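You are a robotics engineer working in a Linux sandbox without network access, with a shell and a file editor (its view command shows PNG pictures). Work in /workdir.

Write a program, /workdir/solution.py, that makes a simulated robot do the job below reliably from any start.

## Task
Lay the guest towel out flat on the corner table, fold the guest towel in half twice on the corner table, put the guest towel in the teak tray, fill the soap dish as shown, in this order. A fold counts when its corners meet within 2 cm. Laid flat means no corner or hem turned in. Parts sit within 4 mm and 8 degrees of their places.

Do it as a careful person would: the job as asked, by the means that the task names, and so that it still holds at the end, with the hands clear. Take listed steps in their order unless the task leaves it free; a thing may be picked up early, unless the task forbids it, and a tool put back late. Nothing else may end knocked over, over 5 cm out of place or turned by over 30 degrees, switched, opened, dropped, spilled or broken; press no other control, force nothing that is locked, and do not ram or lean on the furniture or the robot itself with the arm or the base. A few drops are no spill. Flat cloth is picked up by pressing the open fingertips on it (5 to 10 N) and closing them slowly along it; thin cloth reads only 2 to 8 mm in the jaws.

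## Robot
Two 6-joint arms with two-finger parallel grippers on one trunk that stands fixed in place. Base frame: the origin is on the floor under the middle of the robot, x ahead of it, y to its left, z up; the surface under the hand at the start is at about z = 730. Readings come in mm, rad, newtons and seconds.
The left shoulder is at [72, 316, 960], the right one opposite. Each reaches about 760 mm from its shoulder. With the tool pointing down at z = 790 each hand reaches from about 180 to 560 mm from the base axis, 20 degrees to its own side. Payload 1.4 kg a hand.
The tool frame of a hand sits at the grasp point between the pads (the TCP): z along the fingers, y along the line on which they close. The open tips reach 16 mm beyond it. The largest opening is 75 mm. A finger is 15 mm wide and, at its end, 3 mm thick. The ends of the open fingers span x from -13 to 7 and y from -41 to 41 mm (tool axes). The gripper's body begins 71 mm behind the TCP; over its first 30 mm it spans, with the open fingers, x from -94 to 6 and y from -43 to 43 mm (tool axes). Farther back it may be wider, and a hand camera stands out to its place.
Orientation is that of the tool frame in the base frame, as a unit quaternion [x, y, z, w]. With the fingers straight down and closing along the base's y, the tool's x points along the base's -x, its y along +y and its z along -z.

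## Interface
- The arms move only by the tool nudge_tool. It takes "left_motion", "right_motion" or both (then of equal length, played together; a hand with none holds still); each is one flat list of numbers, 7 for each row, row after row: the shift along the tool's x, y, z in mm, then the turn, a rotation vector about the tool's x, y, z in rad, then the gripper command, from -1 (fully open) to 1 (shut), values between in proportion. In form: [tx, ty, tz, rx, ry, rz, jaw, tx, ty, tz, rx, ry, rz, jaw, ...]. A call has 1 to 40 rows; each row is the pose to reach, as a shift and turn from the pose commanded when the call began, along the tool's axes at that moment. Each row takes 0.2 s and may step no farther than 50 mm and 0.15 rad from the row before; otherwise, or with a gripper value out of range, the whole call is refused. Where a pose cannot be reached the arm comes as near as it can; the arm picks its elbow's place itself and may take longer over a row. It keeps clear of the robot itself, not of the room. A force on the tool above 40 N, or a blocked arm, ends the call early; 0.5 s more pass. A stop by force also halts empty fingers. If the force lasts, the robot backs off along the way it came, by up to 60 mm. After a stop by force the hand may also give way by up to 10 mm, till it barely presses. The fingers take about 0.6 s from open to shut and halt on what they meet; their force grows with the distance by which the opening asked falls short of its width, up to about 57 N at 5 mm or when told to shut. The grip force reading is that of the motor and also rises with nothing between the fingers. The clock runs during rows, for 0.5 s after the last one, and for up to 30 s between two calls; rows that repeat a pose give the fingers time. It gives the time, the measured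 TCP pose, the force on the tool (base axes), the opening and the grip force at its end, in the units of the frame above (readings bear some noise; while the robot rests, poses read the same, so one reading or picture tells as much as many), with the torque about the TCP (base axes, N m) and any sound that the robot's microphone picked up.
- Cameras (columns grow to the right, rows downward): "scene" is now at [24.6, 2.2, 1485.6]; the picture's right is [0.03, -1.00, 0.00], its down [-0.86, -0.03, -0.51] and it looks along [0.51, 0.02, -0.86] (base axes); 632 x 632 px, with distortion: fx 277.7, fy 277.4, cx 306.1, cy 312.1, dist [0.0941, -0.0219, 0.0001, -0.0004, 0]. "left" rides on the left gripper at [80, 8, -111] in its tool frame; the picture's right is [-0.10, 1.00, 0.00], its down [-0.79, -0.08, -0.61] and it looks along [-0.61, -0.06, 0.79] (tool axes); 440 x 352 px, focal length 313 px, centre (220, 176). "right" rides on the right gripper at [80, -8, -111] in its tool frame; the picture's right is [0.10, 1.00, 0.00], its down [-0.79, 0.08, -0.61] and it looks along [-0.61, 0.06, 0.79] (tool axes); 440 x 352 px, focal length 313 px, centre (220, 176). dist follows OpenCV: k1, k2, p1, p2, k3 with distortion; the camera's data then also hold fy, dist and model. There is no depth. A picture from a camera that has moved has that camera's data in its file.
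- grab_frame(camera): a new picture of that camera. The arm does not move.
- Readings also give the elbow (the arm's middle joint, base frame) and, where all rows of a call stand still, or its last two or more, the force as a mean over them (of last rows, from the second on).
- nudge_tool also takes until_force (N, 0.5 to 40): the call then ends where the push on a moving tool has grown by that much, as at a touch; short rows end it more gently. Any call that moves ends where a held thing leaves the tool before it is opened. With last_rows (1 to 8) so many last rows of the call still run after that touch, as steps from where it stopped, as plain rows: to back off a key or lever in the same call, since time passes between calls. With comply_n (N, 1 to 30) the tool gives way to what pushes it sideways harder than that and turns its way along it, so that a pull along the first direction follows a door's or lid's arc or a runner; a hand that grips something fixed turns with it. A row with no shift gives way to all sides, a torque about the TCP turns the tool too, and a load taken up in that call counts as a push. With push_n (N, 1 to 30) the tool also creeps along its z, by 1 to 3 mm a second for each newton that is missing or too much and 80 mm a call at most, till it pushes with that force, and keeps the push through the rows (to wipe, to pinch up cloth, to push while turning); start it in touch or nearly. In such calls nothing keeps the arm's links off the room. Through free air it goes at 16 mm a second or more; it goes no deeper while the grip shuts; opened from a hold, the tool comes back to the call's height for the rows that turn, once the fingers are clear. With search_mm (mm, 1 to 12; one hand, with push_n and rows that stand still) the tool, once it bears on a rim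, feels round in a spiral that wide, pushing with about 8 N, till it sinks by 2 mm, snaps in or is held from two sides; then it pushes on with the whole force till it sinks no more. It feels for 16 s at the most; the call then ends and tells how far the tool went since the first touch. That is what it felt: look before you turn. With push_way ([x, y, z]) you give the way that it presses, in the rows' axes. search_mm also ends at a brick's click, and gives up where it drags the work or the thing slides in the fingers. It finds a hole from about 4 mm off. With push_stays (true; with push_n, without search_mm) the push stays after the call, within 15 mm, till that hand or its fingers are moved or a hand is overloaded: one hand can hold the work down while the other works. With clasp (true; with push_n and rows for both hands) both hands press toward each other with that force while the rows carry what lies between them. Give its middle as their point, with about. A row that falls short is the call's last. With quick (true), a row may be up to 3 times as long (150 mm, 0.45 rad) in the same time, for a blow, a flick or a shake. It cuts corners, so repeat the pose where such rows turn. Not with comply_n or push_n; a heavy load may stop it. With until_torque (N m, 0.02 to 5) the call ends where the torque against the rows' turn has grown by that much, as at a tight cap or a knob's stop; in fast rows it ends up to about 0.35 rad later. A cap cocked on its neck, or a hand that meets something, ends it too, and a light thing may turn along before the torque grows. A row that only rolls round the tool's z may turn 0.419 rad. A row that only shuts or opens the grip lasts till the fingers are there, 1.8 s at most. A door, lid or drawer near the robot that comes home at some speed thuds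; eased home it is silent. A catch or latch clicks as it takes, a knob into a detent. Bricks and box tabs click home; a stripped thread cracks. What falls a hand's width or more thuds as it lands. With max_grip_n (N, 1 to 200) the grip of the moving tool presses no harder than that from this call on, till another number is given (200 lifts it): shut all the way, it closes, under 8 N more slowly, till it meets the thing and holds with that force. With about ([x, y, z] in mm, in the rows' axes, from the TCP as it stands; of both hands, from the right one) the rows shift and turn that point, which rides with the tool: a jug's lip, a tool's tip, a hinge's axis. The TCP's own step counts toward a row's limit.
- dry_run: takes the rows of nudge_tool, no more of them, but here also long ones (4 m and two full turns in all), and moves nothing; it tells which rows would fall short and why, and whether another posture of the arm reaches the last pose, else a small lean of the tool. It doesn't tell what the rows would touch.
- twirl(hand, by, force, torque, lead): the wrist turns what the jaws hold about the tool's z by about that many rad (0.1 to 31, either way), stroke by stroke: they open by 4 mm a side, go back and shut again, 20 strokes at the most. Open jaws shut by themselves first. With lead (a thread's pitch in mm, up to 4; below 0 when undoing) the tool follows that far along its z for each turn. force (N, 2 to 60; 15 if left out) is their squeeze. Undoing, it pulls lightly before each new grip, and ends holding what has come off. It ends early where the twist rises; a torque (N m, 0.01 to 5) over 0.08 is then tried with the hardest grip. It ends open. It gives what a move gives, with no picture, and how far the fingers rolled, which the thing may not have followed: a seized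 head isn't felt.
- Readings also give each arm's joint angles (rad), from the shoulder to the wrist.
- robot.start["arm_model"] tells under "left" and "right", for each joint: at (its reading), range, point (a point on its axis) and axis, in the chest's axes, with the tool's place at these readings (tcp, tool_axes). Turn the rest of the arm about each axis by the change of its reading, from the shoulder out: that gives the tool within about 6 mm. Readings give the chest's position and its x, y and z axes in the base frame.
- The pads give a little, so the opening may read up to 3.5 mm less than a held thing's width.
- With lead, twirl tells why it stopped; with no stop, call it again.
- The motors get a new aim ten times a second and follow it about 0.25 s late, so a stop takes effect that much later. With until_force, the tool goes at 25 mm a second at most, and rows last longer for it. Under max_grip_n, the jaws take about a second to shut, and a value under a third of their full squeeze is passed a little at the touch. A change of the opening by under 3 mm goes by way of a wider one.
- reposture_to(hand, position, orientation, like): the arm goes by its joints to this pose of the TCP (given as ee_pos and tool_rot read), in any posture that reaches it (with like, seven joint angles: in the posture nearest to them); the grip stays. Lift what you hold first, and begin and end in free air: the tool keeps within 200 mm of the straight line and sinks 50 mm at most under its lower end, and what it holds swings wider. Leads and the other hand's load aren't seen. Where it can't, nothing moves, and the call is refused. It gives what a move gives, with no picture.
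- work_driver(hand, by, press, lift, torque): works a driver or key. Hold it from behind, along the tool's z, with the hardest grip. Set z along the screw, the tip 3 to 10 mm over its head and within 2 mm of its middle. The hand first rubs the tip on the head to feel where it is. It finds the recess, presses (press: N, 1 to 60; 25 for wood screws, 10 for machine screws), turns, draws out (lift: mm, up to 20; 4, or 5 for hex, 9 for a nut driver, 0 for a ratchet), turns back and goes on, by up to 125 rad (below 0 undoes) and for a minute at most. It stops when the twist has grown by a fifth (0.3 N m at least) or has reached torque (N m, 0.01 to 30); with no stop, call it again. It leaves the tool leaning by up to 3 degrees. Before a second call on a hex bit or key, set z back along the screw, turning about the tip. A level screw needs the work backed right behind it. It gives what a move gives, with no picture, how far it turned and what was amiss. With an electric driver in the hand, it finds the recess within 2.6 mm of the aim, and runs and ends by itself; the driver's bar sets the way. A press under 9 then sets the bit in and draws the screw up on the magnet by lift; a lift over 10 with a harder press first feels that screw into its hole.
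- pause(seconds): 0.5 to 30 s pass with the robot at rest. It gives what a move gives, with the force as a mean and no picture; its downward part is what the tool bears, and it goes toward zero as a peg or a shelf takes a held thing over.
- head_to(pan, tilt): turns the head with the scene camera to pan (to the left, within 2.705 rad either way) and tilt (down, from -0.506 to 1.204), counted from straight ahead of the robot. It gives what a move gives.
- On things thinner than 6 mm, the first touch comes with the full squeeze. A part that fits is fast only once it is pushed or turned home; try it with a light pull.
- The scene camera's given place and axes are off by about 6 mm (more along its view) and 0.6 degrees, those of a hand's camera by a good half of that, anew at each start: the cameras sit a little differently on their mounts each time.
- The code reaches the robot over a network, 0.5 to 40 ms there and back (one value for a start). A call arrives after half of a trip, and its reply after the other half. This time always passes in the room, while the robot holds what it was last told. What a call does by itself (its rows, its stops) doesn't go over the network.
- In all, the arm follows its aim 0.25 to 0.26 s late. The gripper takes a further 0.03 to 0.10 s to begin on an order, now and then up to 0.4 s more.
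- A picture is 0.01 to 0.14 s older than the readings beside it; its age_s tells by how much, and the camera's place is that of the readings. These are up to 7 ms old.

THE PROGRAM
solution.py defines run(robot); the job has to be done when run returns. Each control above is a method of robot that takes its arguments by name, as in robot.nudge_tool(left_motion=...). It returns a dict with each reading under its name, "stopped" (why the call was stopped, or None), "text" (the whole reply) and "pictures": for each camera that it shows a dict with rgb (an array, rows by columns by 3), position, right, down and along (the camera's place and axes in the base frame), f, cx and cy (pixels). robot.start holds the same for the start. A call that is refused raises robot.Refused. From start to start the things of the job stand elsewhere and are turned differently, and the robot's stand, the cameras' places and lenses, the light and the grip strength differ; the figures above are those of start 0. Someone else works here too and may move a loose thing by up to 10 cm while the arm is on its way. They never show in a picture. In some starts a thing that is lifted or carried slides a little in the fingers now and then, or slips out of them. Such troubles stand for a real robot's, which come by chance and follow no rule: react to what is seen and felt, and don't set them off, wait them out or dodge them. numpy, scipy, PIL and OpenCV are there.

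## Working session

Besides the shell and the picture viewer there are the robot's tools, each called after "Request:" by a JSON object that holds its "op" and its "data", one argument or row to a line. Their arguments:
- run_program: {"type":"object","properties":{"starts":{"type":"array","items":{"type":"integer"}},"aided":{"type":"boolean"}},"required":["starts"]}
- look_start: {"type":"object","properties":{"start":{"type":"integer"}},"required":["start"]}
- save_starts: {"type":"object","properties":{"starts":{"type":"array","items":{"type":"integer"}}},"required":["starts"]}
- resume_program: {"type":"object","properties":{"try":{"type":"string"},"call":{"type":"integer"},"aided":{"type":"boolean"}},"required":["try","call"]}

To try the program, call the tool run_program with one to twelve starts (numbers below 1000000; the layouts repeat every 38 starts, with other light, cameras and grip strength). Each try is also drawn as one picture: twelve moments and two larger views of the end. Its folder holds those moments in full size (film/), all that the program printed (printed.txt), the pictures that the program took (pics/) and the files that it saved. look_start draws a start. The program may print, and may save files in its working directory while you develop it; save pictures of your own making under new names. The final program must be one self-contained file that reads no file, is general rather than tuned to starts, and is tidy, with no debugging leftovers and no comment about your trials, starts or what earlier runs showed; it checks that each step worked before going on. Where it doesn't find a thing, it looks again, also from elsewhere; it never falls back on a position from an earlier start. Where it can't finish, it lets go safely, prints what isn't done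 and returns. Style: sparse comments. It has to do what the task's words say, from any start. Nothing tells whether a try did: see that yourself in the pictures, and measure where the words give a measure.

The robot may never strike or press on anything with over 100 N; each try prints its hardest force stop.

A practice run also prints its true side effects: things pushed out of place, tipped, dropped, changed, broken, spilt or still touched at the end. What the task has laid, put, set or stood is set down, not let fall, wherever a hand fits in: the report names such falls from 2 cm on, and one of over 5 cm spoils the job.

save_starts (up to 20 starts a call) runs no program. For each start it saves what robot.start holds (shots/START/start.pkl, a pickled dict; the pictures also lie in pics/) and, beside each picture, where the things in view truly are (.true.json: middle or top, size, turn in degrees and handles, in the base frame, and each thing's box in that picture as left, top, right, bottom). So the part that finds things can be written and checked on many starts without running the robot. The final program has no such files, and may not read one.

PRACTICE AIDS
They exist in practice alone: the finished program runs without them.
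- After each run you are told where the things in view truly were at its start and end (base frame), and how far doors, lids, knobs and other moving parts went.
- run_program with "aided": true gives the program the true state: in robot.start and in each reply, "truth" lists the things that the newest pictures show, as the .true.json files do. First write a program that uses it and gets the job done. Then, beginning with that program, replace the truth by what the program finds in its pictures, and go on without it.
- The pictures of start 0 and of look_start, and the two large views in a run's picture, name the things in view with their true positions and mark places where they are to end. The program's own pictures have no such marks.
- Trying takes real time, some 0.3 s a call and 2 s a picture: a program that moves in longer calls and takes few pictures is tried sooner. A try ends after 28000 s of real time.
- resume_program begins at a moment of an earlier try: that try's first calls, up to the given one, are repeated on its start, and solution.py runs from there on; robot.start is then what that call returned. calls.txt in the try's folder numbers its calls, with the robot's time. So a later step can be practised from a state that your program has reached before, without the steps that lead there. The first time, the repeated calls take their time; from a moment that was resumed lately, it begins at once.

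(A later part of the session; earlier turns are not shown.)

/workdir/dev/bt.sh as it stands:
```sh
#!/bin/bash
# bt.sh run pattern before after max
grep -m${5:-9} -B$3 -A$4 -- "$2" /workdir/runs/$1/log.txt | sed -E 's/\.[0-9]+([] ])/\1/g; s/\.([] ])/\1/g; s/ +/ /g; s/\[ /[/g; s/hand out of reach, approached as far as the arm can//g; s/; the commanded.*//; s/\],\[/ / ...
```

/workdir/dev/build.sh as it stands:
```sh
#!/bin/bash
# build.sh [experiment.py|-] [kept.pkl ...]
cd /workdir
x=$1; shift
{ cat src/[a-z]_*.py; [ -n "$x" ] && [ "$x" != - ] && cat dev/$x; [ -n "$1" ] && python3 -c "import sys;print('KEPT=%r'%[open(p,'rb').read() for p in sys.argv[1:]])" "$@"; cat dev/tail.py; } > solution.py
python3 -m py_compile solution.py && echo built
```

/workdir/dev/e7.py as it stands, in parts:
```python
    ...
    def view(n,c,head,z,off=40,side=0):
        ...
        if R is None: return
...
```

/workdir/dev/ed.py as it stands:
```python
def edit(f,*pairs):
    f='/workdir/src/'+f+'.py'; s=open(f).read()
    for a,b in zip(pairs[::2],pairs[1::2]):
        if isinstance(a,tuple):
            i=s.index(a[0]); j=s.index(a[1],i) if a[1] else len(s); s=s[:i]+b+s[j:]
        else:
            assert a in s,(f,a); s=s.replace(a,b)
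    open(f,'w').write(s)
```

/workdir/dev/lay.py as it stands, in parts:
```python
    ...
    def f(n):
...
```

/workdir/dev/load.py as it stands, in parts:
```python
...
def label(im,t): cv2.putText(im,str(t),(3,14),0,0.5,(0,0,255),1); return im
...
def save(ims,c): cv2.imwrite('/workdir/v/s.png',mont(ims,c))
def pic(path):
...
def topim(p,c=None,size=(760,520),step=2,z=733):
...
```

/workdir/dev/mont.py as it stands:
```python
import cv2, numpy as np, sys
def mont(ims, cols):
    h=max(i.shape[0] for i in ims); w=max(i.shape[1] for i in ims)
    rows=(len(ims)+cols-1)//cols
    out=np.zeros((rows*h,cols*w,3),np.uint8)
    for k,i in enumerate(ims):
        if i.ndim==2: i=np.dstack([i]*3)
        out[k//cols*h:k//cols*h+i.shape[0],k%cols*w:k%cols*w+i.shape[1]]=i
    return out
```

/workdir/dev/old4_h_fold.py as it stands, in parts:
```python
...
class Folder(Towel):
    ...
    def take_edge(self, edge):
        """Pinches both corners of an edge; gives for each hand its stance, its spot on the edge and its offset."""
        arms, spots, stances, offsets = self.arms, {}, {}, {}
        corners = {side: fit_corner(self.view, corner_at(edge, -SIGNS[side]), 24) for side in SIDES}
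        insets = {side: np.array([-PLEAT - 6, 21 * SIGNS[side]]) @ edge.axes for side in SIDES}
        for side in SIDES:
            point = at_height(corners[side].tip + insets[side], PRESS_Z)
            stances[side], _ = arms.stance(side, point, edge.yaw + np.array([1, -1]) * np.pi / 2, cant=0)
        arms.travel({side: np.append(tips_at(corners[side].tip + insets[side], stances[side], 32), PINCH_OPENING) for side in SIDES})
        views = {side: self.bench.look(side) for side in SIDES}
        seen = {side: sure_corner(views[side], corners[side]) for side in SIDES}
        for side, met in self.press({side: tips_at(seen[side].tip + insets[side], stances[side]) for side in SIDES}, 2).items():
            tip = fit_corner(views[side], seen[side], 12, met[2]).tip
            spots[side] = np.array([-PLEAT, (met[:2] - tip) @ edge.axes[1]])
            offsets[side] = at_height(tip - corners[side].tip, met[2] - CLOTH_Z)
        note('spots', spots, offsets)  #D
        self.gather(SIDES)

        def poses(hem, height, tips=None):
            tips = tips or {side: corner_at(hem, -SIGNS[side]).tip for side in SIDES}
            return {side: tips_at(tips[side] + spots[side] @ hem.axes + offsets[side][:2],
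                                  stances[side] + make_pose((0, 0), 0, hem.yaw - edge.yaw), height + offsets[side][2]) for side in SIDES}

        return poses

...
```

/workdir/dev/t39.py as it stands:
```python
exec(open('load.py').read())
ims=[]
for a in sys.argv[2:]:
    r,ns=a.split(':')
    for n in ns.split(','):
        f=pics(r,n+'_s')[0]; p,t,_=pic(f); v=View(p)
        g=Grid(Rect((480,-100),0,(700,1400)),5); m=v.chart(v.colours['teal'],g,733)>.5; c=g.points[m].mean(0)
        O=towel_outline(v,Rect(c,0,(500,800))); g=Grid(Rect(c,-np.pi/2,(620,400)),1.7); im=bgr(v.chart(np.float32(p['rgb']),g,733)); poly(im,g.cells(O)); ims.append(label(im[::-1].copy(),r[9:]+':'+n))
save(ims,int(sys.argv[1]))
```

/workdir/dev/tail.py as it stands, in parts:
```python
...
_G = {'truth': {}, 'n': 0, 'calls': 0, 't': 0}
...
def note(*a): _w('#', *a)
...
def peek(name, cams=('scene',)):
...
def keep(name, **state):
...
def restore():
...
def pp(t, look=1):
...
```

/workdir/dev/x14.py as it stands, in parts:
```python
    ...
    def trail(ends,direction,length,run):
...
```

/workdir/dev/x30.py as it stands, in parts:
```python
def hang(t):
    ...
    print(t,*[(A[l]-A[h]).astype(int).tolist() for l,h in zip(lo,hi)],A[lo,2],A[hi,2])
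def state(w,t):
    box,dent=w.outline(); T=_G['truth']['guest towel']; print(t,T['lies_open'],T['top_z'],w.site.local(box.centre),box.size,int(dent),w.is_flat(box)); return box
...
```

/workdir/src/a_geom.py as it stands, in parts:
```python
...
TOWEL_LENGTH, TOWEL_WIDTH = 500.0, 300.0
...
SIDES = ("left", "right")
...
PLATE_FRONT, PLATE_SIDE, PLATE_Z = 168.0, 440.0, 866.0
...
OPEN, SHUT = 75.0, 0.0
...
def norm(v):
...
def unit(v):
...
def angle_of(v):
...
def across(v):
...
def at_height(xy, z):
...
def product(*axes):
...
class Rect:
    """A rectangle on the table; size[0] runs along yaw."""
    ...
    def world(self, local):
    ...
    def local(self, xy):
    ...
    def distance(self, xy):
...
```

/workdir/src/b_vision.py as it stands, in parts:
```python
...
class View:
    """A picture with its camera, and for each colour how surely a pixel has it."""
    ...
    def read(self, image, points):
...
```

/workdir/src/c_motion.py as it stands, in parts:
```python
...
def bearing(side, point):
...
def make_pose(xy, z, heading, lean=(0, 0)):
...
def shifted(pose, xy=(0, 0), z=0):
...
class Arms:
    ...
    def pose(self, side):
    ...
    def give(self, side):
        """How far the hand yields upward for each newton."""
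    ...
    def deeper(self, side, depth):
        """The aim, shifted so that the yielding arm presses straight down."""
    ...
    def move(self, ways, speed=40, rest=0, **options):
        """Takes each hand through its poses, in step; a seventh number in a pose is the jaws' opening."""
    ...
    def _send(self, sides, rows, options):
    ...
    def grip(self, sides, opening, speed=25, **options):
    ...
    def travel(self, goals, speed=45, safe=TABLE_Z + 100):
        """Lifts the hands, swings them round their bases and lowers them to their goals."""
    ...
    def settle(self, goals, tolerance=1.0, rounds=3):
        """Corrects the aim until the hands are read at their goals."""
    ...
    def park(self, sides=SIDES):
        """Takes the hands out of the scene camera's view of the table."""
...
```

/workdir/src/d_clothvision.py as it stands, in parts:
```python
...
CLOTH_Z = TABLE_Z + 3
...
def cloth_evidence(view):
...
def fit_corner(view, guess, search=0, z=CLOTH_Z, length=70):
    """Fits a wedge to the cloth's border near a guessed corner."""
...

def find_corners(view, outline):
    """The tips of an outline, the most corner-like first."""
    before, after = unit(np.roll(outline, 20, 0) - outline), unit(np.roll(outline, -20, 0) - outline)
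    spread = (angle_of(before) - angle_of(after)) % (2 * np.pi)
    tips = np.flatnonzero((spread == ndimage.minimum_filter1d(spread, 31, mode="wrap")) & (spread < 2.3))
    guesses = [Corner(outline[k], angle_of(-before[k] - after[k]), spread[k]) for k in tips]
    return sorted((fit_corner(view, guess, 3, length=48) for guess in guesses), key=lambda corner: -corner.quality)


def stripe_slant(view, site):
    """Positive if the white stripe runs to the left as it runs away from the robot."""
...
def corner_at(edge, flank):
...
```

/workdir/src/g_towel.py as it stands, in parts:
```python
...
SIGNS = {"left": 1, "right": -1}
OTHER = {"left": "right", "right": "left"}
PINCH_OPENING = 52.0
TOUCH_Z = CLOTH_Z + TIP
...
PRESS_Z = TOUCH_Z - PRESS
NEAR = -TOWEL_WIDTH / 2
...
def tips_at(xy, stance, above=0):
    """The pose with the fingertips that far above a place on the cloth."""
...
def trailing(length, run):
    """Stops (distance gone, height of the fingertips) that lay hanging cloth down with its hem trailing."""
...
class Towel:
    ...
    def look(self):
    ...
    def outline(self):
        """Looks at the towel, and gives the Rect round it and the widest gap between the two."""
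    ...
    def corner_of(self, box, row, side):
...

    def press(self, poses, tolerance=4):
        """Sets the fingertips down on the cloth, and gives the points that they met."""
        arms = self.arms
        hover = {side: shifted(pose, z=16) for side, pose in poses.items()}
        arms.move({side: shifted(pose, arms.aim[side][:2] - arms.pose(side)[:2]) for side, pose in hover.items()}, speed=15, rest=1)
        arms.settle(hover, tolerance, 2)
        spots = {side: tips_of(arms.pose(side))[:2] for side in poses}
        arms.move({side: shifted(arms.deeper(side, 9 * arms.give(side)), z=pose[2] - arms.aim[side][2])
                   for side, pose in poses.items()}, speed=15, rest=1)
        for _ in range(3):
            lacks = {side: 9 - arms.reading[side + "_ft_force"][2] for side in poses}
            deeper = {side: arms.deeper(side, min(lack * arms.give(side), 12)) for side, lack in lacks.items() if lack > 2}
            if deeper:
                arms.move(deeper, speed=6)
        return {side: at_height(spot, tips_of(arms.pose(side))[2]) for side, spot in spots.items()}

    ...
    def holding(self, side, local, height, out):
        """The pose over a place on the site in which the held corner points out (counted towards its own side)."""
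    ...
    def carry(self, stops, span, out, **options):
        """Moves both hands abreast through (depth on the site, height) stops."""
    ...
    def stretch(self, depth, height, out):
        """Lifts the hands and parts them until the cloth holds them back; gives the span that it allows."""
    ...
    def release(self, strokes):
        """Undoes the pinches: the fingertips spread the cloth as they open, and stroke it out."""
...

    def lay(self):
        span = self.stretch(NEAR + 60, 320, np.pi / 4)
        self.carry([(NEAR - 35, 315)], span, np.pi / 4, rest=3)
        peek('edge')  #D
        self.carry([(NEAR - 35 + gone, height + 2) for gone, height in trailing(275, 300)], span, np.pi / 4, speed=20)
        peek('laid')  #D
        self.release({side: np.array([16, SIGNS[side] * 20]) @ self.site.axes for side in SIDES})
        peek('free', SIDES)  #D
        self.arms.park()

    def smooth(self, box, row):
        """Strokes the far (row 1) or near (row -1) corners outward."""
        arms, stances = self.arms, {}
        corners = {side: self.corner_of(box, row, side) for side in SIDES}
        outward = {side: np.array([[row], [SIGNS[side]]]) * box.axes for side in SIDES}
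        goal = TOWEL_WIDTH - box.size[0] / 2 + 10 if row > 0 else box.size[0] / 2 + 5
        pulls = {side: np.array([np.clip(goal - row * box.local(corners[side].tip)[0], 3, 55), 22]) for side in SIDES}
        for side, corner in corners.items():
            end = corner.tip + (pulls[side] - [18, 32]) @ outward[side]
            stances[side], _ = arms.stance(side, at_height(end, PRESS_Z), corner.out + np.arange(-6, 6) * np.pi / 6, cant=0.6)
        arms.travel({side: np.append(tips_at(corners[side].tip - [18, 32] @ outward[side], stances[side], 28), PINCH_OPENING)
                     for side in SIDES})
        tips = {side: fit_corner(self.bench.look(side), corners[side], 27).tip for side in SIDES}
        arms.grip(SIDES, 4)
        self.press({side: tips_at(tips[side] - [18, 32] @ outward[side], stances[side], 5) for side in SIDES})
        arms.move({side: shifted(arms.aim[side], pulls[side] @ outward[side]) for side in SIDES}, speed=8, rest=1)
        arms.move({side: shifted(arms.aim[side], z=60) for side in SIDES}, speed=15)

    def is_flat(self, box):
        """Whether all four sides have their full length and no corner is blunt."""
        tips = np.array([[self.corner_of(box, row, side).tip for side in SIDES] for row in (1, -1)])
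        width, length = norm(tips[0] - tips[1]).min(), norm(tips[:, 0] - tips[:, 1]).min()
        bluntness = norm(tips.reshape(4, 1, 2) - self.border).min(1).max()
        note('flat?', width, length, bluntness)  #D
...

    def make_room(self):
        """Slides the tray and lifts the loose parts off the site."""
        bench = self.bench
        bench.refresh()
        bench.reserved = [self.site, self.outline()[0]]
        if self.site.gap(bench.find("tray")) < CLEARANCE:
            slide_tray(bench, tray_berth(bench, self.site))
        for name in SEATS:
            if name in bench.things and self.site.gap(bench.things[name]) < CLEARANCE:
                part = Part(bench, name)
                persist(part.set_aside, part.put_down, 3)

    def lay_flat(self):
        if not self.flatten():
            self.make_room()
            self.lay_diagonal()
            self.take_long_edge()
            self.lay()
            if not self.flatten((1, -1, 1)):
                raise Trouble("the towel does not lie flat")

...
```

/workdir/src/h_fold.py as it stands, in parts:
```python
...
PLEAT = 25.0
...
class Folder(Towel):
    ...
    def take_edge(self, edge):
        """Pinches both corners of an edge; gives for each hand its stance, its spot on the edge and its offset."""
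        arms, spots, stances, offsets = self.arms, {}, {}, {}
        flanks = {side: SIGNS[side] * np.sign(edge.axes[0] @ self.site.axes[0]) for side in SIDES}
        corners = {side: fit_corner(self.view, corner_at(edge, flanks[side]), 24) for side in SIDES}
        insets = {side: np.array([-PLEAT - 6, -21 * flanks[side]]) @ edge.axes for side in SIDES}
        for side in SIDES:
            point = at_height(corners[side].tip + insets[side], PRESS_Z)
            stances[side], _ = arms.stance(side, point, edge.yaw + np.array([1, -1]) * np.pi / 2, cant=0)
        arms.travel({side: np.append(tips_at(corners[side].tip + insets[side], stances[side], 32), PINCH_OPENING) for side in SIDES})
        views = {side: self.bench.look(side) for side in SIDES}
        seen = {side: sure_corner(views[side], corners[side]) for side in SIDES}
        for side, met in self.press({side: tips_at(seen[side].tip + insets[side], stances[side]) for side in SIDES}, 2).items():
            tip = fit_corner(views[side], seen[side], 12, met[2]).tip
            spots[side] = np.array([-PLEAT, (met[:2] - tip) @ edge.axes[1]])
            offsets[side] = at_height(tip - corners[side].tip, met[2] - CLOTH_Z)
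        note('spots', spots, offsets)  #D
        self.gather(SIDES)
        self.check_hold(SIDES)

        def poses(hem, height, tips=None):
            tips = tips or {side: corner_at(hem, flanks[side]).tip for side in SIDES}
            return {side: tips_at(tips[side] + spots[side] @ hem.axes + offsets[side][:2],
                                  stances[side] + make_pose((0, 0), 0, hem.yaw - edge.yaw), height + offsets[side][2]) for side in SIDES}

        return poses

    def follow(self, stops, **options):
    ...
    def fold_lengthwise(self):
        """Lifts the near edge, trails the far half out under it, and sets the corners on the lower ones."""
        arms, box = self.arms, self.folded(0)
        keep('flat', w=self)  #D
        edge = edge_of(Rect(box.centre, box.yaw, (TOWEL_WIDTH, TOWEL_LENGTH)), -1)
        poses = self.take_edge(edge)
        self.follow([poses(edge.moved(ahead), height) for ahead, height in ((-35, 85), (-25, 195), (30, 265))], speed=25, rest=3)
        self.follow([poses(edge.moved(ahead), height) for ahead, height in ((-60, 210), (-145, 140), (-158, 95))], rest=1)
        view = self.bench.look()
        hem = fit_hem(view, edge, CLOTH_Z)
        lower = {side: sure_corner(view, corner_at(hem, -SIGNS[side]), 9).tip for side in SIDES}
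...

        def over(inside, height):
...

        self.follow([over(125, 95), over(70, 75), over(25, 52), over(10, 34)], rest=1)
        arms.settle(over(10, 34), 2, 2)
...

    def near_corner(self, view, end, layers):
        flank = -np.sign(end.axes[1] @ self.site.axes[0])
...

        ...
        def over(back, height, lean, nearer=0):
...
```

View /workdir/v/s.png

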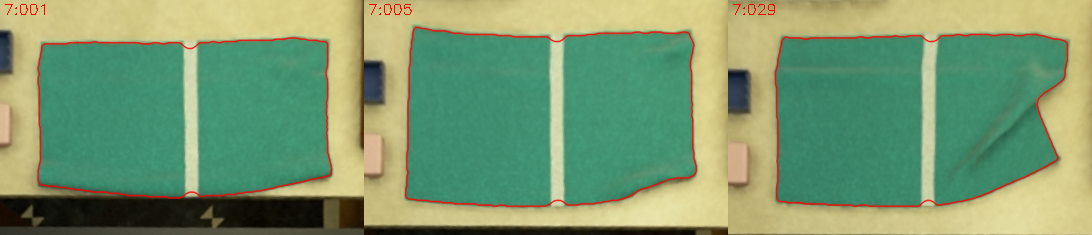

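```bash
cd /workdir; cp src/g_towel.py dev/old4_g_towel.py; cat > /tmp/e.py <<'EOF'
exec(open('dev/ed.py').read())
edit('h_fold',
('        flanks = {side: SIGNS[side] * np.sign', '        for side in SIDES:\n            point'),
'''        corners = {side: fit_corner(self.view, corner_at(edge, -SIGNS[side]), 24) for side in SIDES}
        insets = {side: np.array([-PLEAT - 6, 21 * SIGNS[side]]) @ edge.axes for side in SIDES}
''', 'corner_at(hem, flanks[side]).tip', 'corner_at(hem, -SIGNS[side]).tip',
('        self.follow([over(125, 95)', '    def near_corner'), '''        self.follow([over(125, 95), over(75, 75), over(35, 52), over(24, 34)], rest=1)
        arms.settle(over(24, 34), 2, 2)
        # Coming down backward keeps the corners from rolling under.
        arms.move({side: shifted(arms.aim[side], -5 * hem.axes[0], -24) for side in SIDES}, speed=9, rest=1)
        peek('down', ('scene',))  #D
        self.release(dict.fromkeys(SIDES, np.zeros(2)))

''')
edit('d_clothvision', 'def find_corners(', '''def outline_shift(view, outline, spot):
    """How far the part of an outline round a spot is shifted in this view."""
    near = norm(outline - spot) < 120
    inward = 5 * across(unit(np.roll(outline, -3, 0) - np.roll(outline, 3, 0)))[near]
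    shifts, evidence = product(*[np.arange(-36, 37, 3)] * 2), cloth_evidence(view)
    inner, outer = (view.read(evidence, at_height(outline[near] + shifts[:, None] + step, CLOTH_Z)) for step in (inward, -inward))
    return shifts[(inner - outer).sum(1).argmax()]


def find_corners(''')
edit('g_towel',
'    def press(self, poses, tolerance=4):', '    def press(self, poses, tolerance=4, force=9):',
'arms.deeper(side, 9 * arms.give(side))', 'arms.deeper(side, force * arms.give(side))',
'{side: 9 - arms.reading', '{side: force - arms.reading',
('    def smooth(self', '    def make_room'), '''    def smooth(self, box, row, side):
        """Wipes a far (row 1) or near (row -1) corner outward while the other hand holds the towel down."""
        arms, other, signs = self.arms, OTHER[side], np.array([row, SIGNS[side]])
        goal = box.world(signs * np.maximum(self.site.size - box.size / 2, box.size / 2))
        tip = self.border[norm(self.border - goal).argmin()]
        holds = []
        for behind, aside in product([100, 50, 0], [0, 70, 140, 200]):
            spot = box.world(-signs * (behind, aside))
            stance, cost = arms.stance(other, at_height(spot, PRESS_Z - 10), bearing(other, spot) + np.array([-0.8, 0, 0.8]), cant=0.6)
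            holds.append((cost + 2 * abs(angle_of(np.abs(box.axes @ (goal - spot))) - 0.8), spot, stance))
        _, spot, hold = min(holds, key=lambda option: option[0])
        outward = unit(goal - spot)
        start, length = tip - 60 * outward, 65 + (goal - tip) @ outward
        stance, _ = arms.stance(side, at_height(start + length * outward, PRESS_Z), angle_of(outward) + np.arange(-6, 6) * np.pi / 6, cant=0.6)
        arms.travel({other: np.append(tips_at(spot, hold, 28), CLOSED), side: np.append(tips_at(tip - 30 * outward, stance, 35), PINCH_OPENING)})
        shift = outline_shift(self.bench.look(side), self.border, tip)
        note('smooth', row, side, box.local(spot), box.local(tip), length, shift)  #D
        arms.move({side: np.append(tips_at(start + shift, stance, 28), CLOSED)})
        self.press({other: tips_at(spot, hold)}, 20, 16)
        self.press({side: tips_at(start + shift, stance, 3)}, 5, 6)
        arms.move({side: shifted(arms.aim[side], length * outward)}, speed=12, rest=1)
        arms.move({one: shifted(arms.pose(one), z=50) for one in SIDES}, speed=20)

    def flaws(self, box):
        """For each corner how far it is from lying flat; up to one will do."""
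        tips = {(row, side): self.corner_of(box, row, side).tip for row in (1, -1) for side in SIDES}
        rim = box.outline(20)
        dents, flaws = norm(rim[:, None] - self.border).min(1), {}
        for (row, side), tip in tips.items():
            width, length = norm(tip - tips[-row, side]), norm(tip - tips[row, OTHER[side]])
            dent = dents[(box.local(rim) * [row, SIGNS[side]] >= 0).all(1)].max()
            own = max(dent / 24, norm(self.border - tip).min() / 13)
            flaws[row, side] = max((TOWEL_WIDTH - width) / 16, (TOWEL_LENGTH - length) / 13, own), own
        note('flaws', np.array(list(flaws.values())).ravel())  #D
        return flaws

    def flatten(self, strokes=0):
        """Smooths the towel if it lies open on its site, and tells whether it then lies flat."""
        for left in reversed(range(strokes + 1)):
            box, dent = self.outline()
            if np.abs(self.site.size - box.size).max() > 70 or dent > 100 or norm(box.centre - self.site.centre) > 100:
                break
            flaws = self.flaws(box)
            if max(flaws.values())[0] < 1:
                return True
            if left:
                self.smooth(box, *max(flaws, key=lambda corner: sum(flaws[corner])))
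        return False

''', 'self.flatten((1, -1, 1))', 'self.flatten(6)', 'PINCH_OPENING = 52.0', 'PINCH_OPENING, CLOSED = 52.0, 4.0')
EOF
python3 /tmp/e.py; cat > dev/x31.py <<'EOF'
def experiment(robot):
    w=restore()['w']; a=w.arms; a.reading=robot.start; _G['calls']=103
    for s in SIDES: a.aim[s]=np.append(a.pose(s)+make_pose((0,8*SIGNS[s]),0,0),SHUT); w.skews[s]=4
    w.turns={'left':0.,'right':np.radians(-175)}
    w.carry([(NEAR - 35 + gone, height + 2) for gone, height in trailing(275, 300)],425,np.pi/4,speed=20)
    w.release({side: np.array([16, SIGNS[side] * 20]) @ w.site.axes for side in SIDES})
    print(w.flatten(5))
    w.fold_lengthwise(); pp('fold1'); w.outline(); keep('strip',w=w)
EOF
dev/build.sh x31.py runs/067_start7/keep_flat*.pkl
```

```text
built
```

Request:
{"op": "resume_program", "data": {
  "try": "067_start7",
  "call": 103,
  "aided": true
}}

```text
start 7: the program ran to its end; ended at 313 s after 84 calls; force stops 0; side effects: none; picture: runs/071_start7/film.png
truly, at the start (base frame, mm): guest towel middle [503.0, 21.0, 753.0], its own corners [[546.0, 120.0, 733.0], [455.0, -20.0, 733.0], [459.0, -143.0, 733.0], [591.0, 122.0, 733.0]], 24% lying open; corner table top [545.0, -70.0, 730.0], turned -90.0 degrees; vanity tray top [481.0, -434.0, 736.0], turned -91.0 degrees; soap drainer middle [353.0, 409.0, 741.0], turned 59.0 degrees; soap bar middle [363.0, 204.0, 740.0], turned 145.0 degrees; dish lid middle [582.0, 391.0, 756.0], turned 95.0 degrees; soap dish middle [482.0, 320.0, 738.0], turned -90.0 degrees; teak tray middle [481.0, -434.0, 744.0], turned -91.0 degrees
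truly, at the end (base frame, mm): guest towel middle [466.0, 6.0, 733.0], its own corners [[311.0, 219.0, 734.0], [382.0, -261.0, 743.0], [660.0, -185.0, 733.0], [581.0, 260.0, 733.0]], 91% lying open; corner table top [545.0, -70.0, 730.0], turned -90.0 degrees; vanity tray top [481.0, -434.0, 736.0], turned -91.0 degrees; soap drainer middle [353.0, 409.0, 741.0], turned 59.0 degrees; soap bar middle [359.0, 287.0, 740.0], turned 180.0 degrees; dish lid middle [582.0, 391.0, 756.0], turned 95.0 degrees
False
<run_path>.Trouble: the towel is out of shape
calls 187 sim 313.1 real 435
```

```bash
cd /workdir; grep "^# \(smooth\|flaws\|outl\)" runs/071_start7/log.txt; dev/bt.sh 071_start7 "^# smooth" 0 11 1 150; cd dev; python3 t39.py 3 071_start7:$(ls ../runs/071_start7 | grep "_s.pkl" | cut -c2-4 | head -6 | paste -sd,)
```

```text
# outline [437.5 -26.6] -0.21 [285.8 495.8] dent 88.08
# flaws [1.1 0.5 6.6 1.9 1.4 0.5 6.6 3.7]
# smooth -1 right [50.  0.] [ -66.  -204.9] 159.29 [6 3]
# outline [434.6 -46.3] 5.35 [304.1 484.1] dent 35.08
# flaws [0.6 0.6 1.6 1.4 3.8 1.5 3.8 1.3]
# smooth -1 left [100.  -0.] [-141.8  208.5] 107.58 [-3  3]
# outline [422.8 -38.5] 9.88 [310.3 495.6] dent 33.83
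# flaws [2.1 1.4 1.1 1.1 2.2 1.2 2.2 1.2]
# smooth 1 left [-100.   -0.] [124.7 232.6] 100.44 [6 3]
# outline [438.9  -5.4] 8.49 [295.4 498.6] dent 26.69
# flaws [1.6 0.5 1.6 1.1 1.3 1.1 1.  0.5]
# smooth 1 right [-100.    0.] [ 142.9 -224.2] 90.4 [9 3]
# outline [454.  -11.2] 11.0 [309.4 486.4] dent 39.52
# flaws [3.  1.2 3.  1.  1.1 1.1 1.6 1.6]
# smooth 1 left [-100.   -0.] [147.4 215.9] 99.19 [3 9]
# outline [464.6  -7.4] 9.27 [312.9 482.1] dent 39.66
# flaws [3.4 1.2 3.4 1.2 1.7 1.7 1.4 1.4]
# outline [464.8  -7.3] 9.27 [312.6 482.1] dent 39.34
# smooth -1 right [50 0] [-66 -204] 159 [6 3]
# gap -4.22
111 t180 r n18 [393 -199 836] [-9 1 -2] F [0 0 0] g 49 !! None ['right : row 1 (row 1: the arm would meet the other arm; short by 4 mm and 0 rad)']
# gap 1.93
112 t185 l n21 [483 -28 764] [-83 17 1] F [0 0 1] g 3.4
# gap 18.78
113 t188 l n12 [482 -25 748] [-84 21 1] F [-1 -1 11] g 3.1
114 t188 l n2 [484 -25 748] [-83 23 1] F [-1 -3 12] g 3.1
115 t190 l n2 [485 -24 748 ] [-84 18 -2] F [-2 0 15] g 3.1
# gap 23.91
116 t192 r n10 [414 -184 771] [-9 0 -2] F [-1 0 0] g 3.1
# gap 21.15
```

View /workdir/v/s.png

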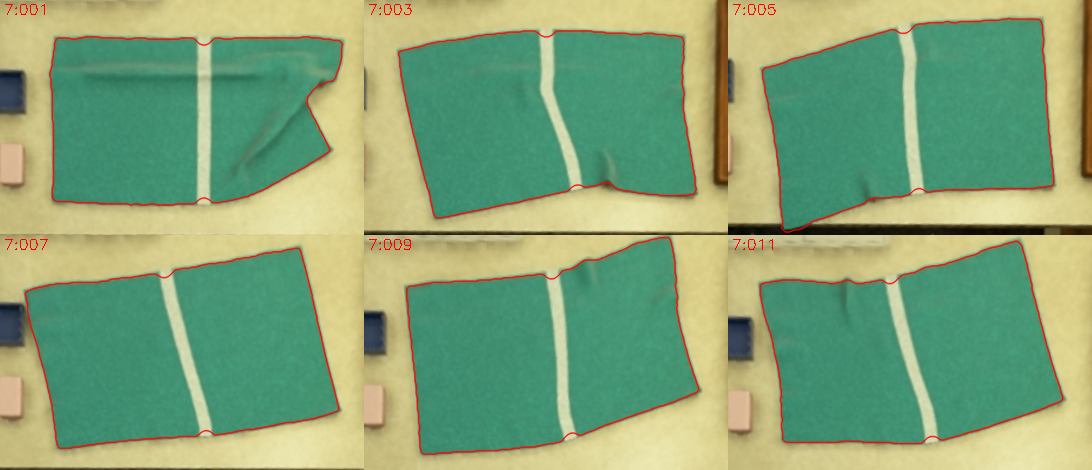

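```bash
cd /workdir; cp src/g_towel.py dev/old5_g_towel.py; cat > /tmp/e.py <<'EOF'
exec(open('dev/ed.py').read())
edit('g_towel',
'    def press(self, poses, tolerance=4, force=9):', '    def press(self, poses, tolerance=4):',
'arms.deeper(side, force * arms.give(side))', 'arms.deeper(side, 9 * arms.give(side))',
'{side: force - arms.reading', '{side: 9 - arms.reading',
('    def smooth(self', '    def flaws'), '''    def smooth(self, box, row):
        """Strokes the far (row 1) or near (row -1) corners outward."""
        arms, site, spots, pulls, stances = self.arms, self.site, {}, {}, {}
        border = site.local(self.border)
        tips = {side: border[np.argmax(border @ [row, SIGNS[side]])] for side in SIDES}
        hem = max(site.local(box.centre)[0] - box.size[0] / 2, NEAR)
        goal = hem + TOWEL_WIDTH + 10 if row > 0 else hem - 8
        for side, tip in tips.items():
            outward = np.array([[row], [SIGNS[side]]]) * site.axes
            lack = TOWEL_LENGTH / 2 - abs(box.local(site.world(tip))[1])
            spots[side] = site.world(tip) - [15, 28] @ outward
            pulls[side] = np.clip([row * (goal - tip[0]) - 3, 17 + lack], [0, 20], [80, 50]) @ outward
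            stances[side], _ = arms.stance(side, at_height(spots[side] + pulls[side], PRESS_Z),
                                           angle_of(outward.sum(0)) + np.arange(-6, 6) * np.pi / 6, cant=0.6)
        arms.travel({side: np.append(tips_at(spots[side], stances[side], 32), PINCH_OPENING) for side in SIDES})
        shifts = {side: outline_shift(self.bench.look(side), self.border, spots[side]) for side in SIDES}
        note('smooth', row, pulls, shifts)  #D
        arms.grip(SIDES, CLOSED)
        self.press({side: tips_at(spots[side] + shifts[side], stances[side], 5) for side in SIDES})
        arms.move({side: shifted(arms.aim[side], pulls[side]) for side in SIDES}, speed=10, rest=1)
        arms.move({side: shifted(arms.aim[side], z=60) for side in SIDES}, speed=15)

''', 'self.smooth(box, *max(flaws, key=lambda corner: sum(flaws[corner])))', '''row = max(flaws, key=lambda corner: flaws[corner][1] - 0.5 * (corner[0] == row))[0]
                self.smooth(box, row)''', '        for left in reversed(range(strokes + 1)):', '        row = -1\n        for left in reversed(range(strokes + 1)):')
EOF
python3 /tmp/e.py; grep "p001\|p005" runs/070_start7/log.txt; cat > dev/x31.py <<'EOF'
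def experiment(robot):
    w=restore()['w']; a=w.arms; a.reading=robot.start; _G['calls']=103
    for s in SIDES: a.aim[s]=np.append(a.pose(s)+make_pose((0,8*SIGNS[s]),0,0),SHUT); w.skews[s]=4
    w.turns={'left':0.,'right':np.radians(-175)}
    def go(stops,**k): a.move({s:[w.holding(s,(NEAR+d,SIGNS[s]*425/2),h,np.pi/4)+make_pose((0,0),0,0,(l,0)) for d,h,l in stops] for s in SIDES},**k)
    V=1
    if V==1: go([(10,315,0),(70,225,0),(150,130,0),(205,50,0),(235,2,0)],speed=20)
    if V==2: go([(0,315,.8),(50,245,.8),(140,150,.7),(215,70,.4),(260,2,0)],speed=20)
    if V==3: go([(-60,315,0),(-60,215,0),(40,170,0),(140,110,0),(220,50,0),(265,2,0)],speed=20)
    w.release({side: np.array([16, SIGNS[side] * 20]) @ w.site.axes for side in SIDES})
    print(w.flatten(0))
EOF
dev/build.sh x31.py runs/067_start7/keep_flat*.pkl
```

```text
108 pic p001_s [[289,218,733],[307,-264,733],[509,-270,733],[503,220,734]] 0.87 749.0
127 pic p005_s [[288,233,733],[355,-245,733],[578,-253,733],[581,219,737]] 0.94 750.0
built
```

Request:
{"op": "resume_program", "data": {
  "try": "067_start7",
  "call": 103,
  "aided": true
}}

```text
start 7: the program ran to its end; ended at 170 s after 5 calls; force stops 0; side effects: none; picture: runs/072_start7/film.png
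truly, at the start (base frame, mm): guest towel middle [503.0, 21.0, 753.0], its own corners [[546.0, 120.0, 733.0], [455.0, -20.0, 733.0], [459.0, -143.0, 733.0], [591.0, 122.0, 733.0]], 24% lying open; corner table top [545.0, -70.0, 730.0], turned -90.0 degrees; vanity tray top [481.0, -434.0, 736.0], turned -91.0 degrees; soap drainer middle [353.0, 409.0, 741.0], turned 59.0 degrees; soap bar middle [363.0, 204.0, 740.0], turned 145.0 degrees; dish lid middle [582.0, 391.0, 756.0], turned 95.0 degrees; soap dish middle [482.0, 320.0, 738.0], turned -90.0 degrees; teak tray middle [481.0, -434.0, 744.0], turned -91.0 degrees
truly, at the end (base frame, mm): guest towel middle [406.0, -23.0, 734.0], its own corners [[328.0, 214.0, 733.0], [351.0, -262.0, 733.0], [550.0, -269.0, 733.0], [546.0, 221.0, 734.0]], 87% lying open; corner table top [545.0, -70.0, 730.0], turned -90.0 degrees; vanity tray top [481.0, -434.0, 736.0], turned -91.0 degrees; soap drainer middle [353.0, 409.0, 741.0], turned 59.0 degrees; soap bar middle [359.0, 287.0, 740.0], turned 180.0 degrees; dish lid middle [582.0, 391.0, 756.0], turned 95.0 degrees
False
calls 108 sim 170.3 real 47
```

```bash
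cd /workdir; sed -i 's/^    V=1/    V=2/' solution.py
```

```text
(no output)
```

Request:
{"op": "resume_program", "data": {
  "try": "067_start7",
  "call": 103,
  "aided": true
}}

```text
start 7: the program ran to its end; ended at 171 s after 5 calls; force stops 0; side effects: none; picture: runs/073_start7/film.png
truly, at the start (base frame, mm): guest towel middle [503.0, 21.0, 753.0], its own corners [[546.0, 120.0, 733.0], [455.0, -20.0, 733.0], [459.0, -143.0, 733.0], [591.0, 122.0, 733.0]], 24% lying open; corner table top [545.0, -70.0, 730.0], turned -90.0 degrees; vanity tray top [481.0, -434.0, 736.0], turned -91.0 degrees; soap drainer middle [353.0, 409.0, 741.0], turned 59.0 degrees; soap bar middle [363.0, 204.0, 740.0], turned 145.0 degrees; dish lid middle [582.0, 391.0, 756.0], turned 95.0 degrees; soap dish middle [482.0, 320.0, 738.0], turned -90.0 degrees; teak tray middle [481.0, -434.0, 744.0], turned -91.0 degrees
truly, at the end (base frame, mm): guest towel middle [429.0, -24.0, 734.0], its own corners [[365.0, 213.0, 733.0], [366.0, -265.0, 733.0], [574.0, -269.0, 733.0], [569.0, 220.0, 733.0]], 85% lying open; corner table top [545.0, -70.0, 730.0], turned -90.0 degrees; vanity tray top [481.0, -434.0, 736.0], turned -91.0 degrees; soap drainer middle [353.0, 409.0, 741.0], turned 59.0 degrees; soap bar middle [359.0, 287.0, 740.0], turned 180.0 degrees; dish lid middle [582.0, 391.0, 756.0], turned 95.0 degrees
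False
calls 108 sim 171.4 real 40
```

```bash
cd /workdir; sed -i 's/^    V=2/    V=3/' solution.py
```

```text
(no output)
```

Request:
{"op": "resume_program", "data": {
  "try": "067_start7",
  "call": 103,
  "aided": true
}}

```text
start 7: the program ran to its end; ended at 171 s after 5 calls; force stops 0; side effects: none; picture: runs/074_start7/film.png
truly, at the start (base frame, mm): guest towel middle [503.0, 21.0, 753.0], its own corners [[546.0, 120.0, 733.0], [455.0, -20.0, 733.0], [459.0, -143.0, 733.0], [591.0, 122.0, 733.0]], 24% lying open; corner table top [545.0, -70.0, 730.0], turned -90.0 degrees; vanity tray top [481.0, -434.0, 736.0], turned -91.0 degrees; soap drainer middle [353.0, 409.0, 741.0], turned 59.0 degrees; soap bar middle [363.0, 204.0, 740.0], turned 145.0 degrees; dish lid middle [582.0, 391.0, 756.0], turned 95.0 degrees; soap dish middle [482.0, 320.0, 738.0], turned -90.0 degrees; teak tray middle [481.0, -434.0, 744.0], turned -91.0 degrees
truly, at the end (base frame, mm): guest towel middle [425.0, -22.0, 733.0], its own corners [[288.0, 227.0, 734.0], [295.0, -263.0, 743.0], [576.0, -268.0, 733.0], [576.0, 216.0, 734.0]], 97% lying open; corner table top [545.0, -70.0, 730.0], turned -90.0 degrees; vanity tray top [481.0, -434.0, 736.0], turned -91.0 degrees; soap drainer middle [353.0, 409.0, 741.0], turned 59.0 degrees; soap bar middle [359.0, 287.0, 740.0], turned 180.0 degrees; dish lid middle [582.0, 391.0, 756.0], turned 95.0 degrees
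False
calls 108 sim 171.0 real 51
```

```bash
cd /workdir/dev; python3 t39.py 3 072_start7:001 073_start7:001 074_start7:001
```

```text
(no output)
```

View /workdir/v/s.png

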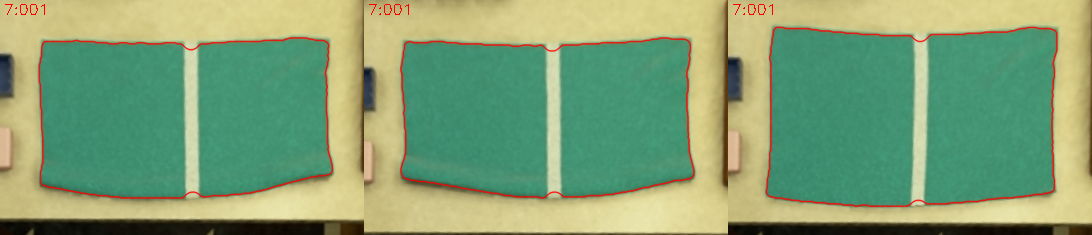

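```bash
cd /workdir; python3 - <<'EOF'
s=open('dev/x31.py').read()
s=open('dev/x30.py').read().split('def state')[0]+s
s=s.replace("    V=1\n","""    V=4
    if V==8: go([(-27,290,0),(120,235,0),(230,190,0),(300,200,0),(330,320,0),(-27,320,0)],speed=30,rest=3); hang('comb')
    if V in (4,8): go([(-27,280,0),(100,210,0),(190,135,0),(250,60,0),(290,2,0)],speed=20)
    if V==5: go([(-27,290,0)],rest=4); a._send(list(SIDES),np.array([[np.append(w.holding(s,(NEAR+d,SIGNS[s]*425/2),h,np.pi/4),SHUT) for s in SIDES] for d,h in ((60,250),(160,170),(225,90))]),{'quick':True}); go([(280,2,0)],speed=20)
""")
open('dev/x31.py','w').write(s)
EOF
dev/build.sh x31.py runs/067_start7/keep_flat*.pkl
```

```text
built
```

Request:
{"op": "resume_program", "data": {
  "try": "067_start7",
  "call": 103,
  "aided": true
}}

```text
start 7: the program ran to its end; ended at 170 s after 5 calls; force stops 0; side effects: none; picture: runs/075_start7/film.png
truly, at the start (base frame, mm): guest towel middle [503.0, 21.0, 753.0], its own corners [[546.0, 120.0, 733.0], [455.0, -20.0, 733.0], [459.0, -143.0, 733.0], [591.0, 122.0, 733.0]], 24% lying open; corner table top [545.0, -70.0, 730.0], turned -90.0 degrees; vanity tray top [481.0, -434.0, 736.0], turned -91.0 degrees; soap drainer middle [353.0, 409.0, 741.0], turned 59.0 degrees; soap bar middle [363.0, 204.0, 740.0], turned 145.0 degrees; dish lid middle [582.0, 391.0, 756.0], turned 95.0 degrees; soap dish middle [482.0, 320.0, 738.0], turned -90.0 degrees; teak tray middle [481.0, -434.0, 744.0], turned -91.0 degrees
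truly, at the end (base frame, mm): guest towel middle [456.0, -17.0, 734.0], its own corners [[316.0, 228.0, 734.0], [348.0, -261.0, 743.0], [601.0, -267.0, 733.0], [604.0, 227.0, 733.0]], 94% lying open; corner table top [545.0, -70.0, 730.0], turned -90.0 degrees; vanity tray top [481.0, -434.0, 736.0], turned -91.0 degrees; soap drainer middle [353.0, 409.0, 741.0], turned 59.0 degrees; soap bar middle [359.0, 287.0, 740.0], turned 180.0 degrees; dish lid middle [582.0, 391.0, 756.0], turned 95.0 degrees
False
calls 108 sim 170.3 real 51
```

```bash
cd /workdir; sed -i 's/^    V=4/    V=5/' solution.py
```

```text
(no output)
```

Request:
{"op": "resume_program", "data": {
  "try": "067_start7",
  "call": 103,
  "aided": true
}}

```text
start 7: the program ran to its end; ended at 170 s after 7 calls; force stops 0; side effects: none; picture: runs/076_start7/film.png
truly, at the start (base frame, mm): guest towel middle [503.0, 21.0, 753.0], its own corners [[546.0, 120.0, 733.0], [455.0, -20.0, 733.0], [459.0, -143.0, 733.0], [591.0, 122.0, 733.0]], 24% lying open; corner table top [545.0, -70.0, 730.0], turned -90.0 degrees; vanity tray top [481.0, -434.0, 736.0], turned -91.0 degrees; soap drainer middle [353.0, 409.0, 741.0], turned 59.0 degrees; soap bar middle [363.0, 204.0, 740.0], turned 145.0 degrees; dish lid middle [582.0, 391.0, 756.0], turned 95.0 degrees; soap dish middle [482.0, 320.0, 738.0], turned -90.0 degrees; teak tray middle [481.0, -434.0, 744.0], turned -91.0 degrees
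truly, at the end (base frame, mm): guest towel middle [455.0, -17.0, 734.0], its own corners [[308.0, 221.0, 735.0], [354.0, -266.0, 742.0], [593.0, -265.0, 733.0], [593.0, 226.0, 733.0]], 93% lying open; corner table top [545.0, -70.0, 730.0], turned -90.0 degrees; vanity tray top [481.0, -434.0, 736.0], turned -91.0 degrees; soap drainer middle [353.0, 409.0, 741.0], turned 59.0 degrees; soap bar middle [359.0, 287.0, 740.0], turned 180.0 degrees; dish lid middle [582.0, 391.0, 756.0], turned 95.0 degrees
False
calls 110 sim 169.5 real 49
```

```bash
cd /workdir; sed -i 's/^    V=5/    V=8/' solution.py
```

```text
(no output)
```

Request:
{"op": "resume_program", "data": {
  "try": "067_start7",
  "call": 103,
  "aided": true
}}

```text
start 7: the program ran to its end; ended at 178 s after 7 calls; force stops 0; side effects: none; picture: runs/077_start7/film.png
truly, at the start (base frame, mm): guest towel middle [503.0, 21.0, 753.0], its own corners [[546.0, 120.0, 733.0], [455.0, -20.0, 733.0], [459.0, -143.0, 733.0], [591.0, 122.0, 733.0]], 24% lying open; corner table top [545.0, -70.0, 730.0], turned -90.0 degrees; vanity tray top [481.0, -434.0, 736.0], turned -91.0 degrees; soap drainer middle [353.0, 409.0, 741.0], turned 59.0 degrees; soap bar middle [363.0, 204.0, 740.0], turned 145.0 degrees; dish lid middle [582.0, 391.0, 756.0], turned 95.0 degrees; soap dish middle [482.0, 320.0, 738.0], turned -90.0 degrees; teak tray middle [481.0, -434.0, 744.0], turned -91.0 degrees
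truly, at the end (base frame, mm): guest towel middle [454.0, -18.0, 733.0], its own corners [[315.0, 228.0, 733.0], [325.0, -264.0, 743.0], [604.0, -264.0, 733.0], [603.0, 228.0, 733.0]], 98% lying open; corner table top [545.0, -70.0, 730.0], turned -90.0 degrees; vanity tray top [481.0, -434.0, 736.0], turned -91.0 degrees; soap drainer middle [353.0, 409.0, 741.0], turned 59.0 degrees; soap bar middle [359.0, 287.0, 740.0], turned 180.0 degrees; dish lid middle [582.0, 391.0, 756.0], turned 95.0 degrees
comb [-30, 17, -250] [-74, 17, -240] [798. 831.] [1048. 1071.]
False
calls 110 sim 178.2 real 90
```

```bash
cd /workdir/dev; python3 t39.py 3 075_start7:001 076_start7:001 077_start7:002
```

```text
(no output)
```

View /workdir/v/s.png

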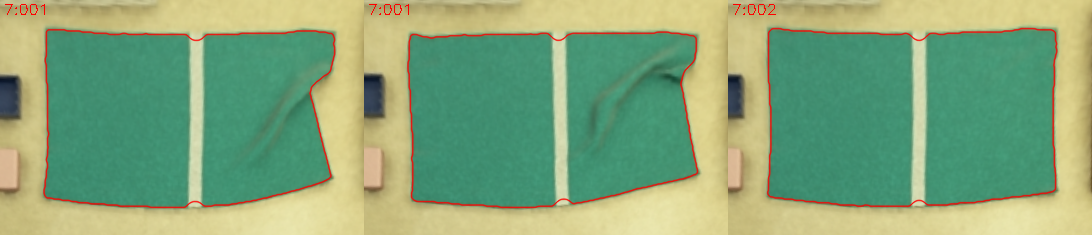

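```bash
cd /workdir; cat > /tmp/e.py <<'EOF'
exec(open('dev/ed.py').read())
edit('g_towel',
('    def lay(self', "        self.release({side: np.array([16"), '''    def lay(self):
        """Lays the towel down by its long edge, after sweeping its hem over the table to make it trail."""
        span = self.stretch(NEAR + 150, 320, np.pi / 4)
        back = NEAR - np.clip(self.site.world((NEAR, 0))[0] - PLATE_FRONT - 28, 10, 70)
        overhangs = self.bench.table.distance(self.site.world((back, 0))) > 28
        run_up = [(back, 320), (back, 220 if overhangs else 280), (NEAR + 100, 210)]
        sweep = run_up + [(NEAR + 220, 175), (NEAR + 290, 195), (NEAR + 310, 320)]
        self.carry(2 * sweep, span, np.pi / 4, speed=35)
        self.carry(run_up + [(NEAR + 185, 135), (NEAR + 240, 60), (NEAR + 275, 2)], span, np.pi / 4)
        peek('laid')  #D
''', "        peek('free', SIDES)  #D\n        self.arms.park()\n", "")
EOF
python3 /tmp/e.py; cd dev; cat > t41.py <<'EOF'
exec(open('load.py').read())
C=[]
for d in sorted(glob.glob('../runs/067_*')):
    L=[l for l in open(d+'/log.txt') if re.search(r'pic p\d+_s|^# slant',l)]
    for i,l in enumerate(L):
        if 'slant' in l:
            fs=[d+'/'+L[i-k].split()[2]+'.pkl' for k in (2,1)]; ok=float(L[i+2].split()[-2]); side=l.split()[2]
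            p,t,_=pic(fs[0]); K=np.array(t['guest towel']['own_corners']); s=stripe_slant(View(p),Rect(K.mean(0),0,(300,500)))
            C.append((fs,side,ok)); print(fs[0][17:-6],side[0],'%.2f'%s,l.split()[3],ok,end=' | ')
pickle.dump(C,open('slants.pkl','wb'))
ims=[label(topim(pic(f)[0],size=(700,420),step=2.6),f[17:-6]) for k in (0,1) for fs,side,ok in C if ok<.65 for f in [fs[k]]]
save(ims,5)
EOF
python3 t41.py
```

```text
12/p025 l 0.00 -0.67 0.81 | 23/p029 l -0.30 -0.04 0.81 | 23/p058 r -0.23 -0.74 0.5 | 23/p078 l -0.30 -0.66 0.62 | 23/p095 l -0.57 -0.34 0.92 | 25/p021 r -0.26 -0.1 0.48 | 25/p046 l -0.69 -0.71 0.84 | 33/p022 l -0.10 -0.62 0.87 | 33/p048 l -0.65 -0.45 0.87 | 33/p074 l -0.66 -0.71 0.92 | 33/p100 l -0.67 -0.71 0.92 | 33/p126 r -0.44 0.27 0.46 | 33/p143 r 0.31 0.12 0.79 | 33/p163 r 0.68 0.64 0.86 | 4/p036 r -0.03 0.0 0.48 | 4/p053 l -0.72 -0.03 0.9 | 4/p085 l -0.69 -0.66 0.72 | 4/p106 l -0.72 -0.12 0.68 | 4/p127 r 0.70 0.7 0.9 | 7/p022 l 0.03 -0.71 0.8 | 7/p039 l -0.45 -0.72 0.91 | 
```

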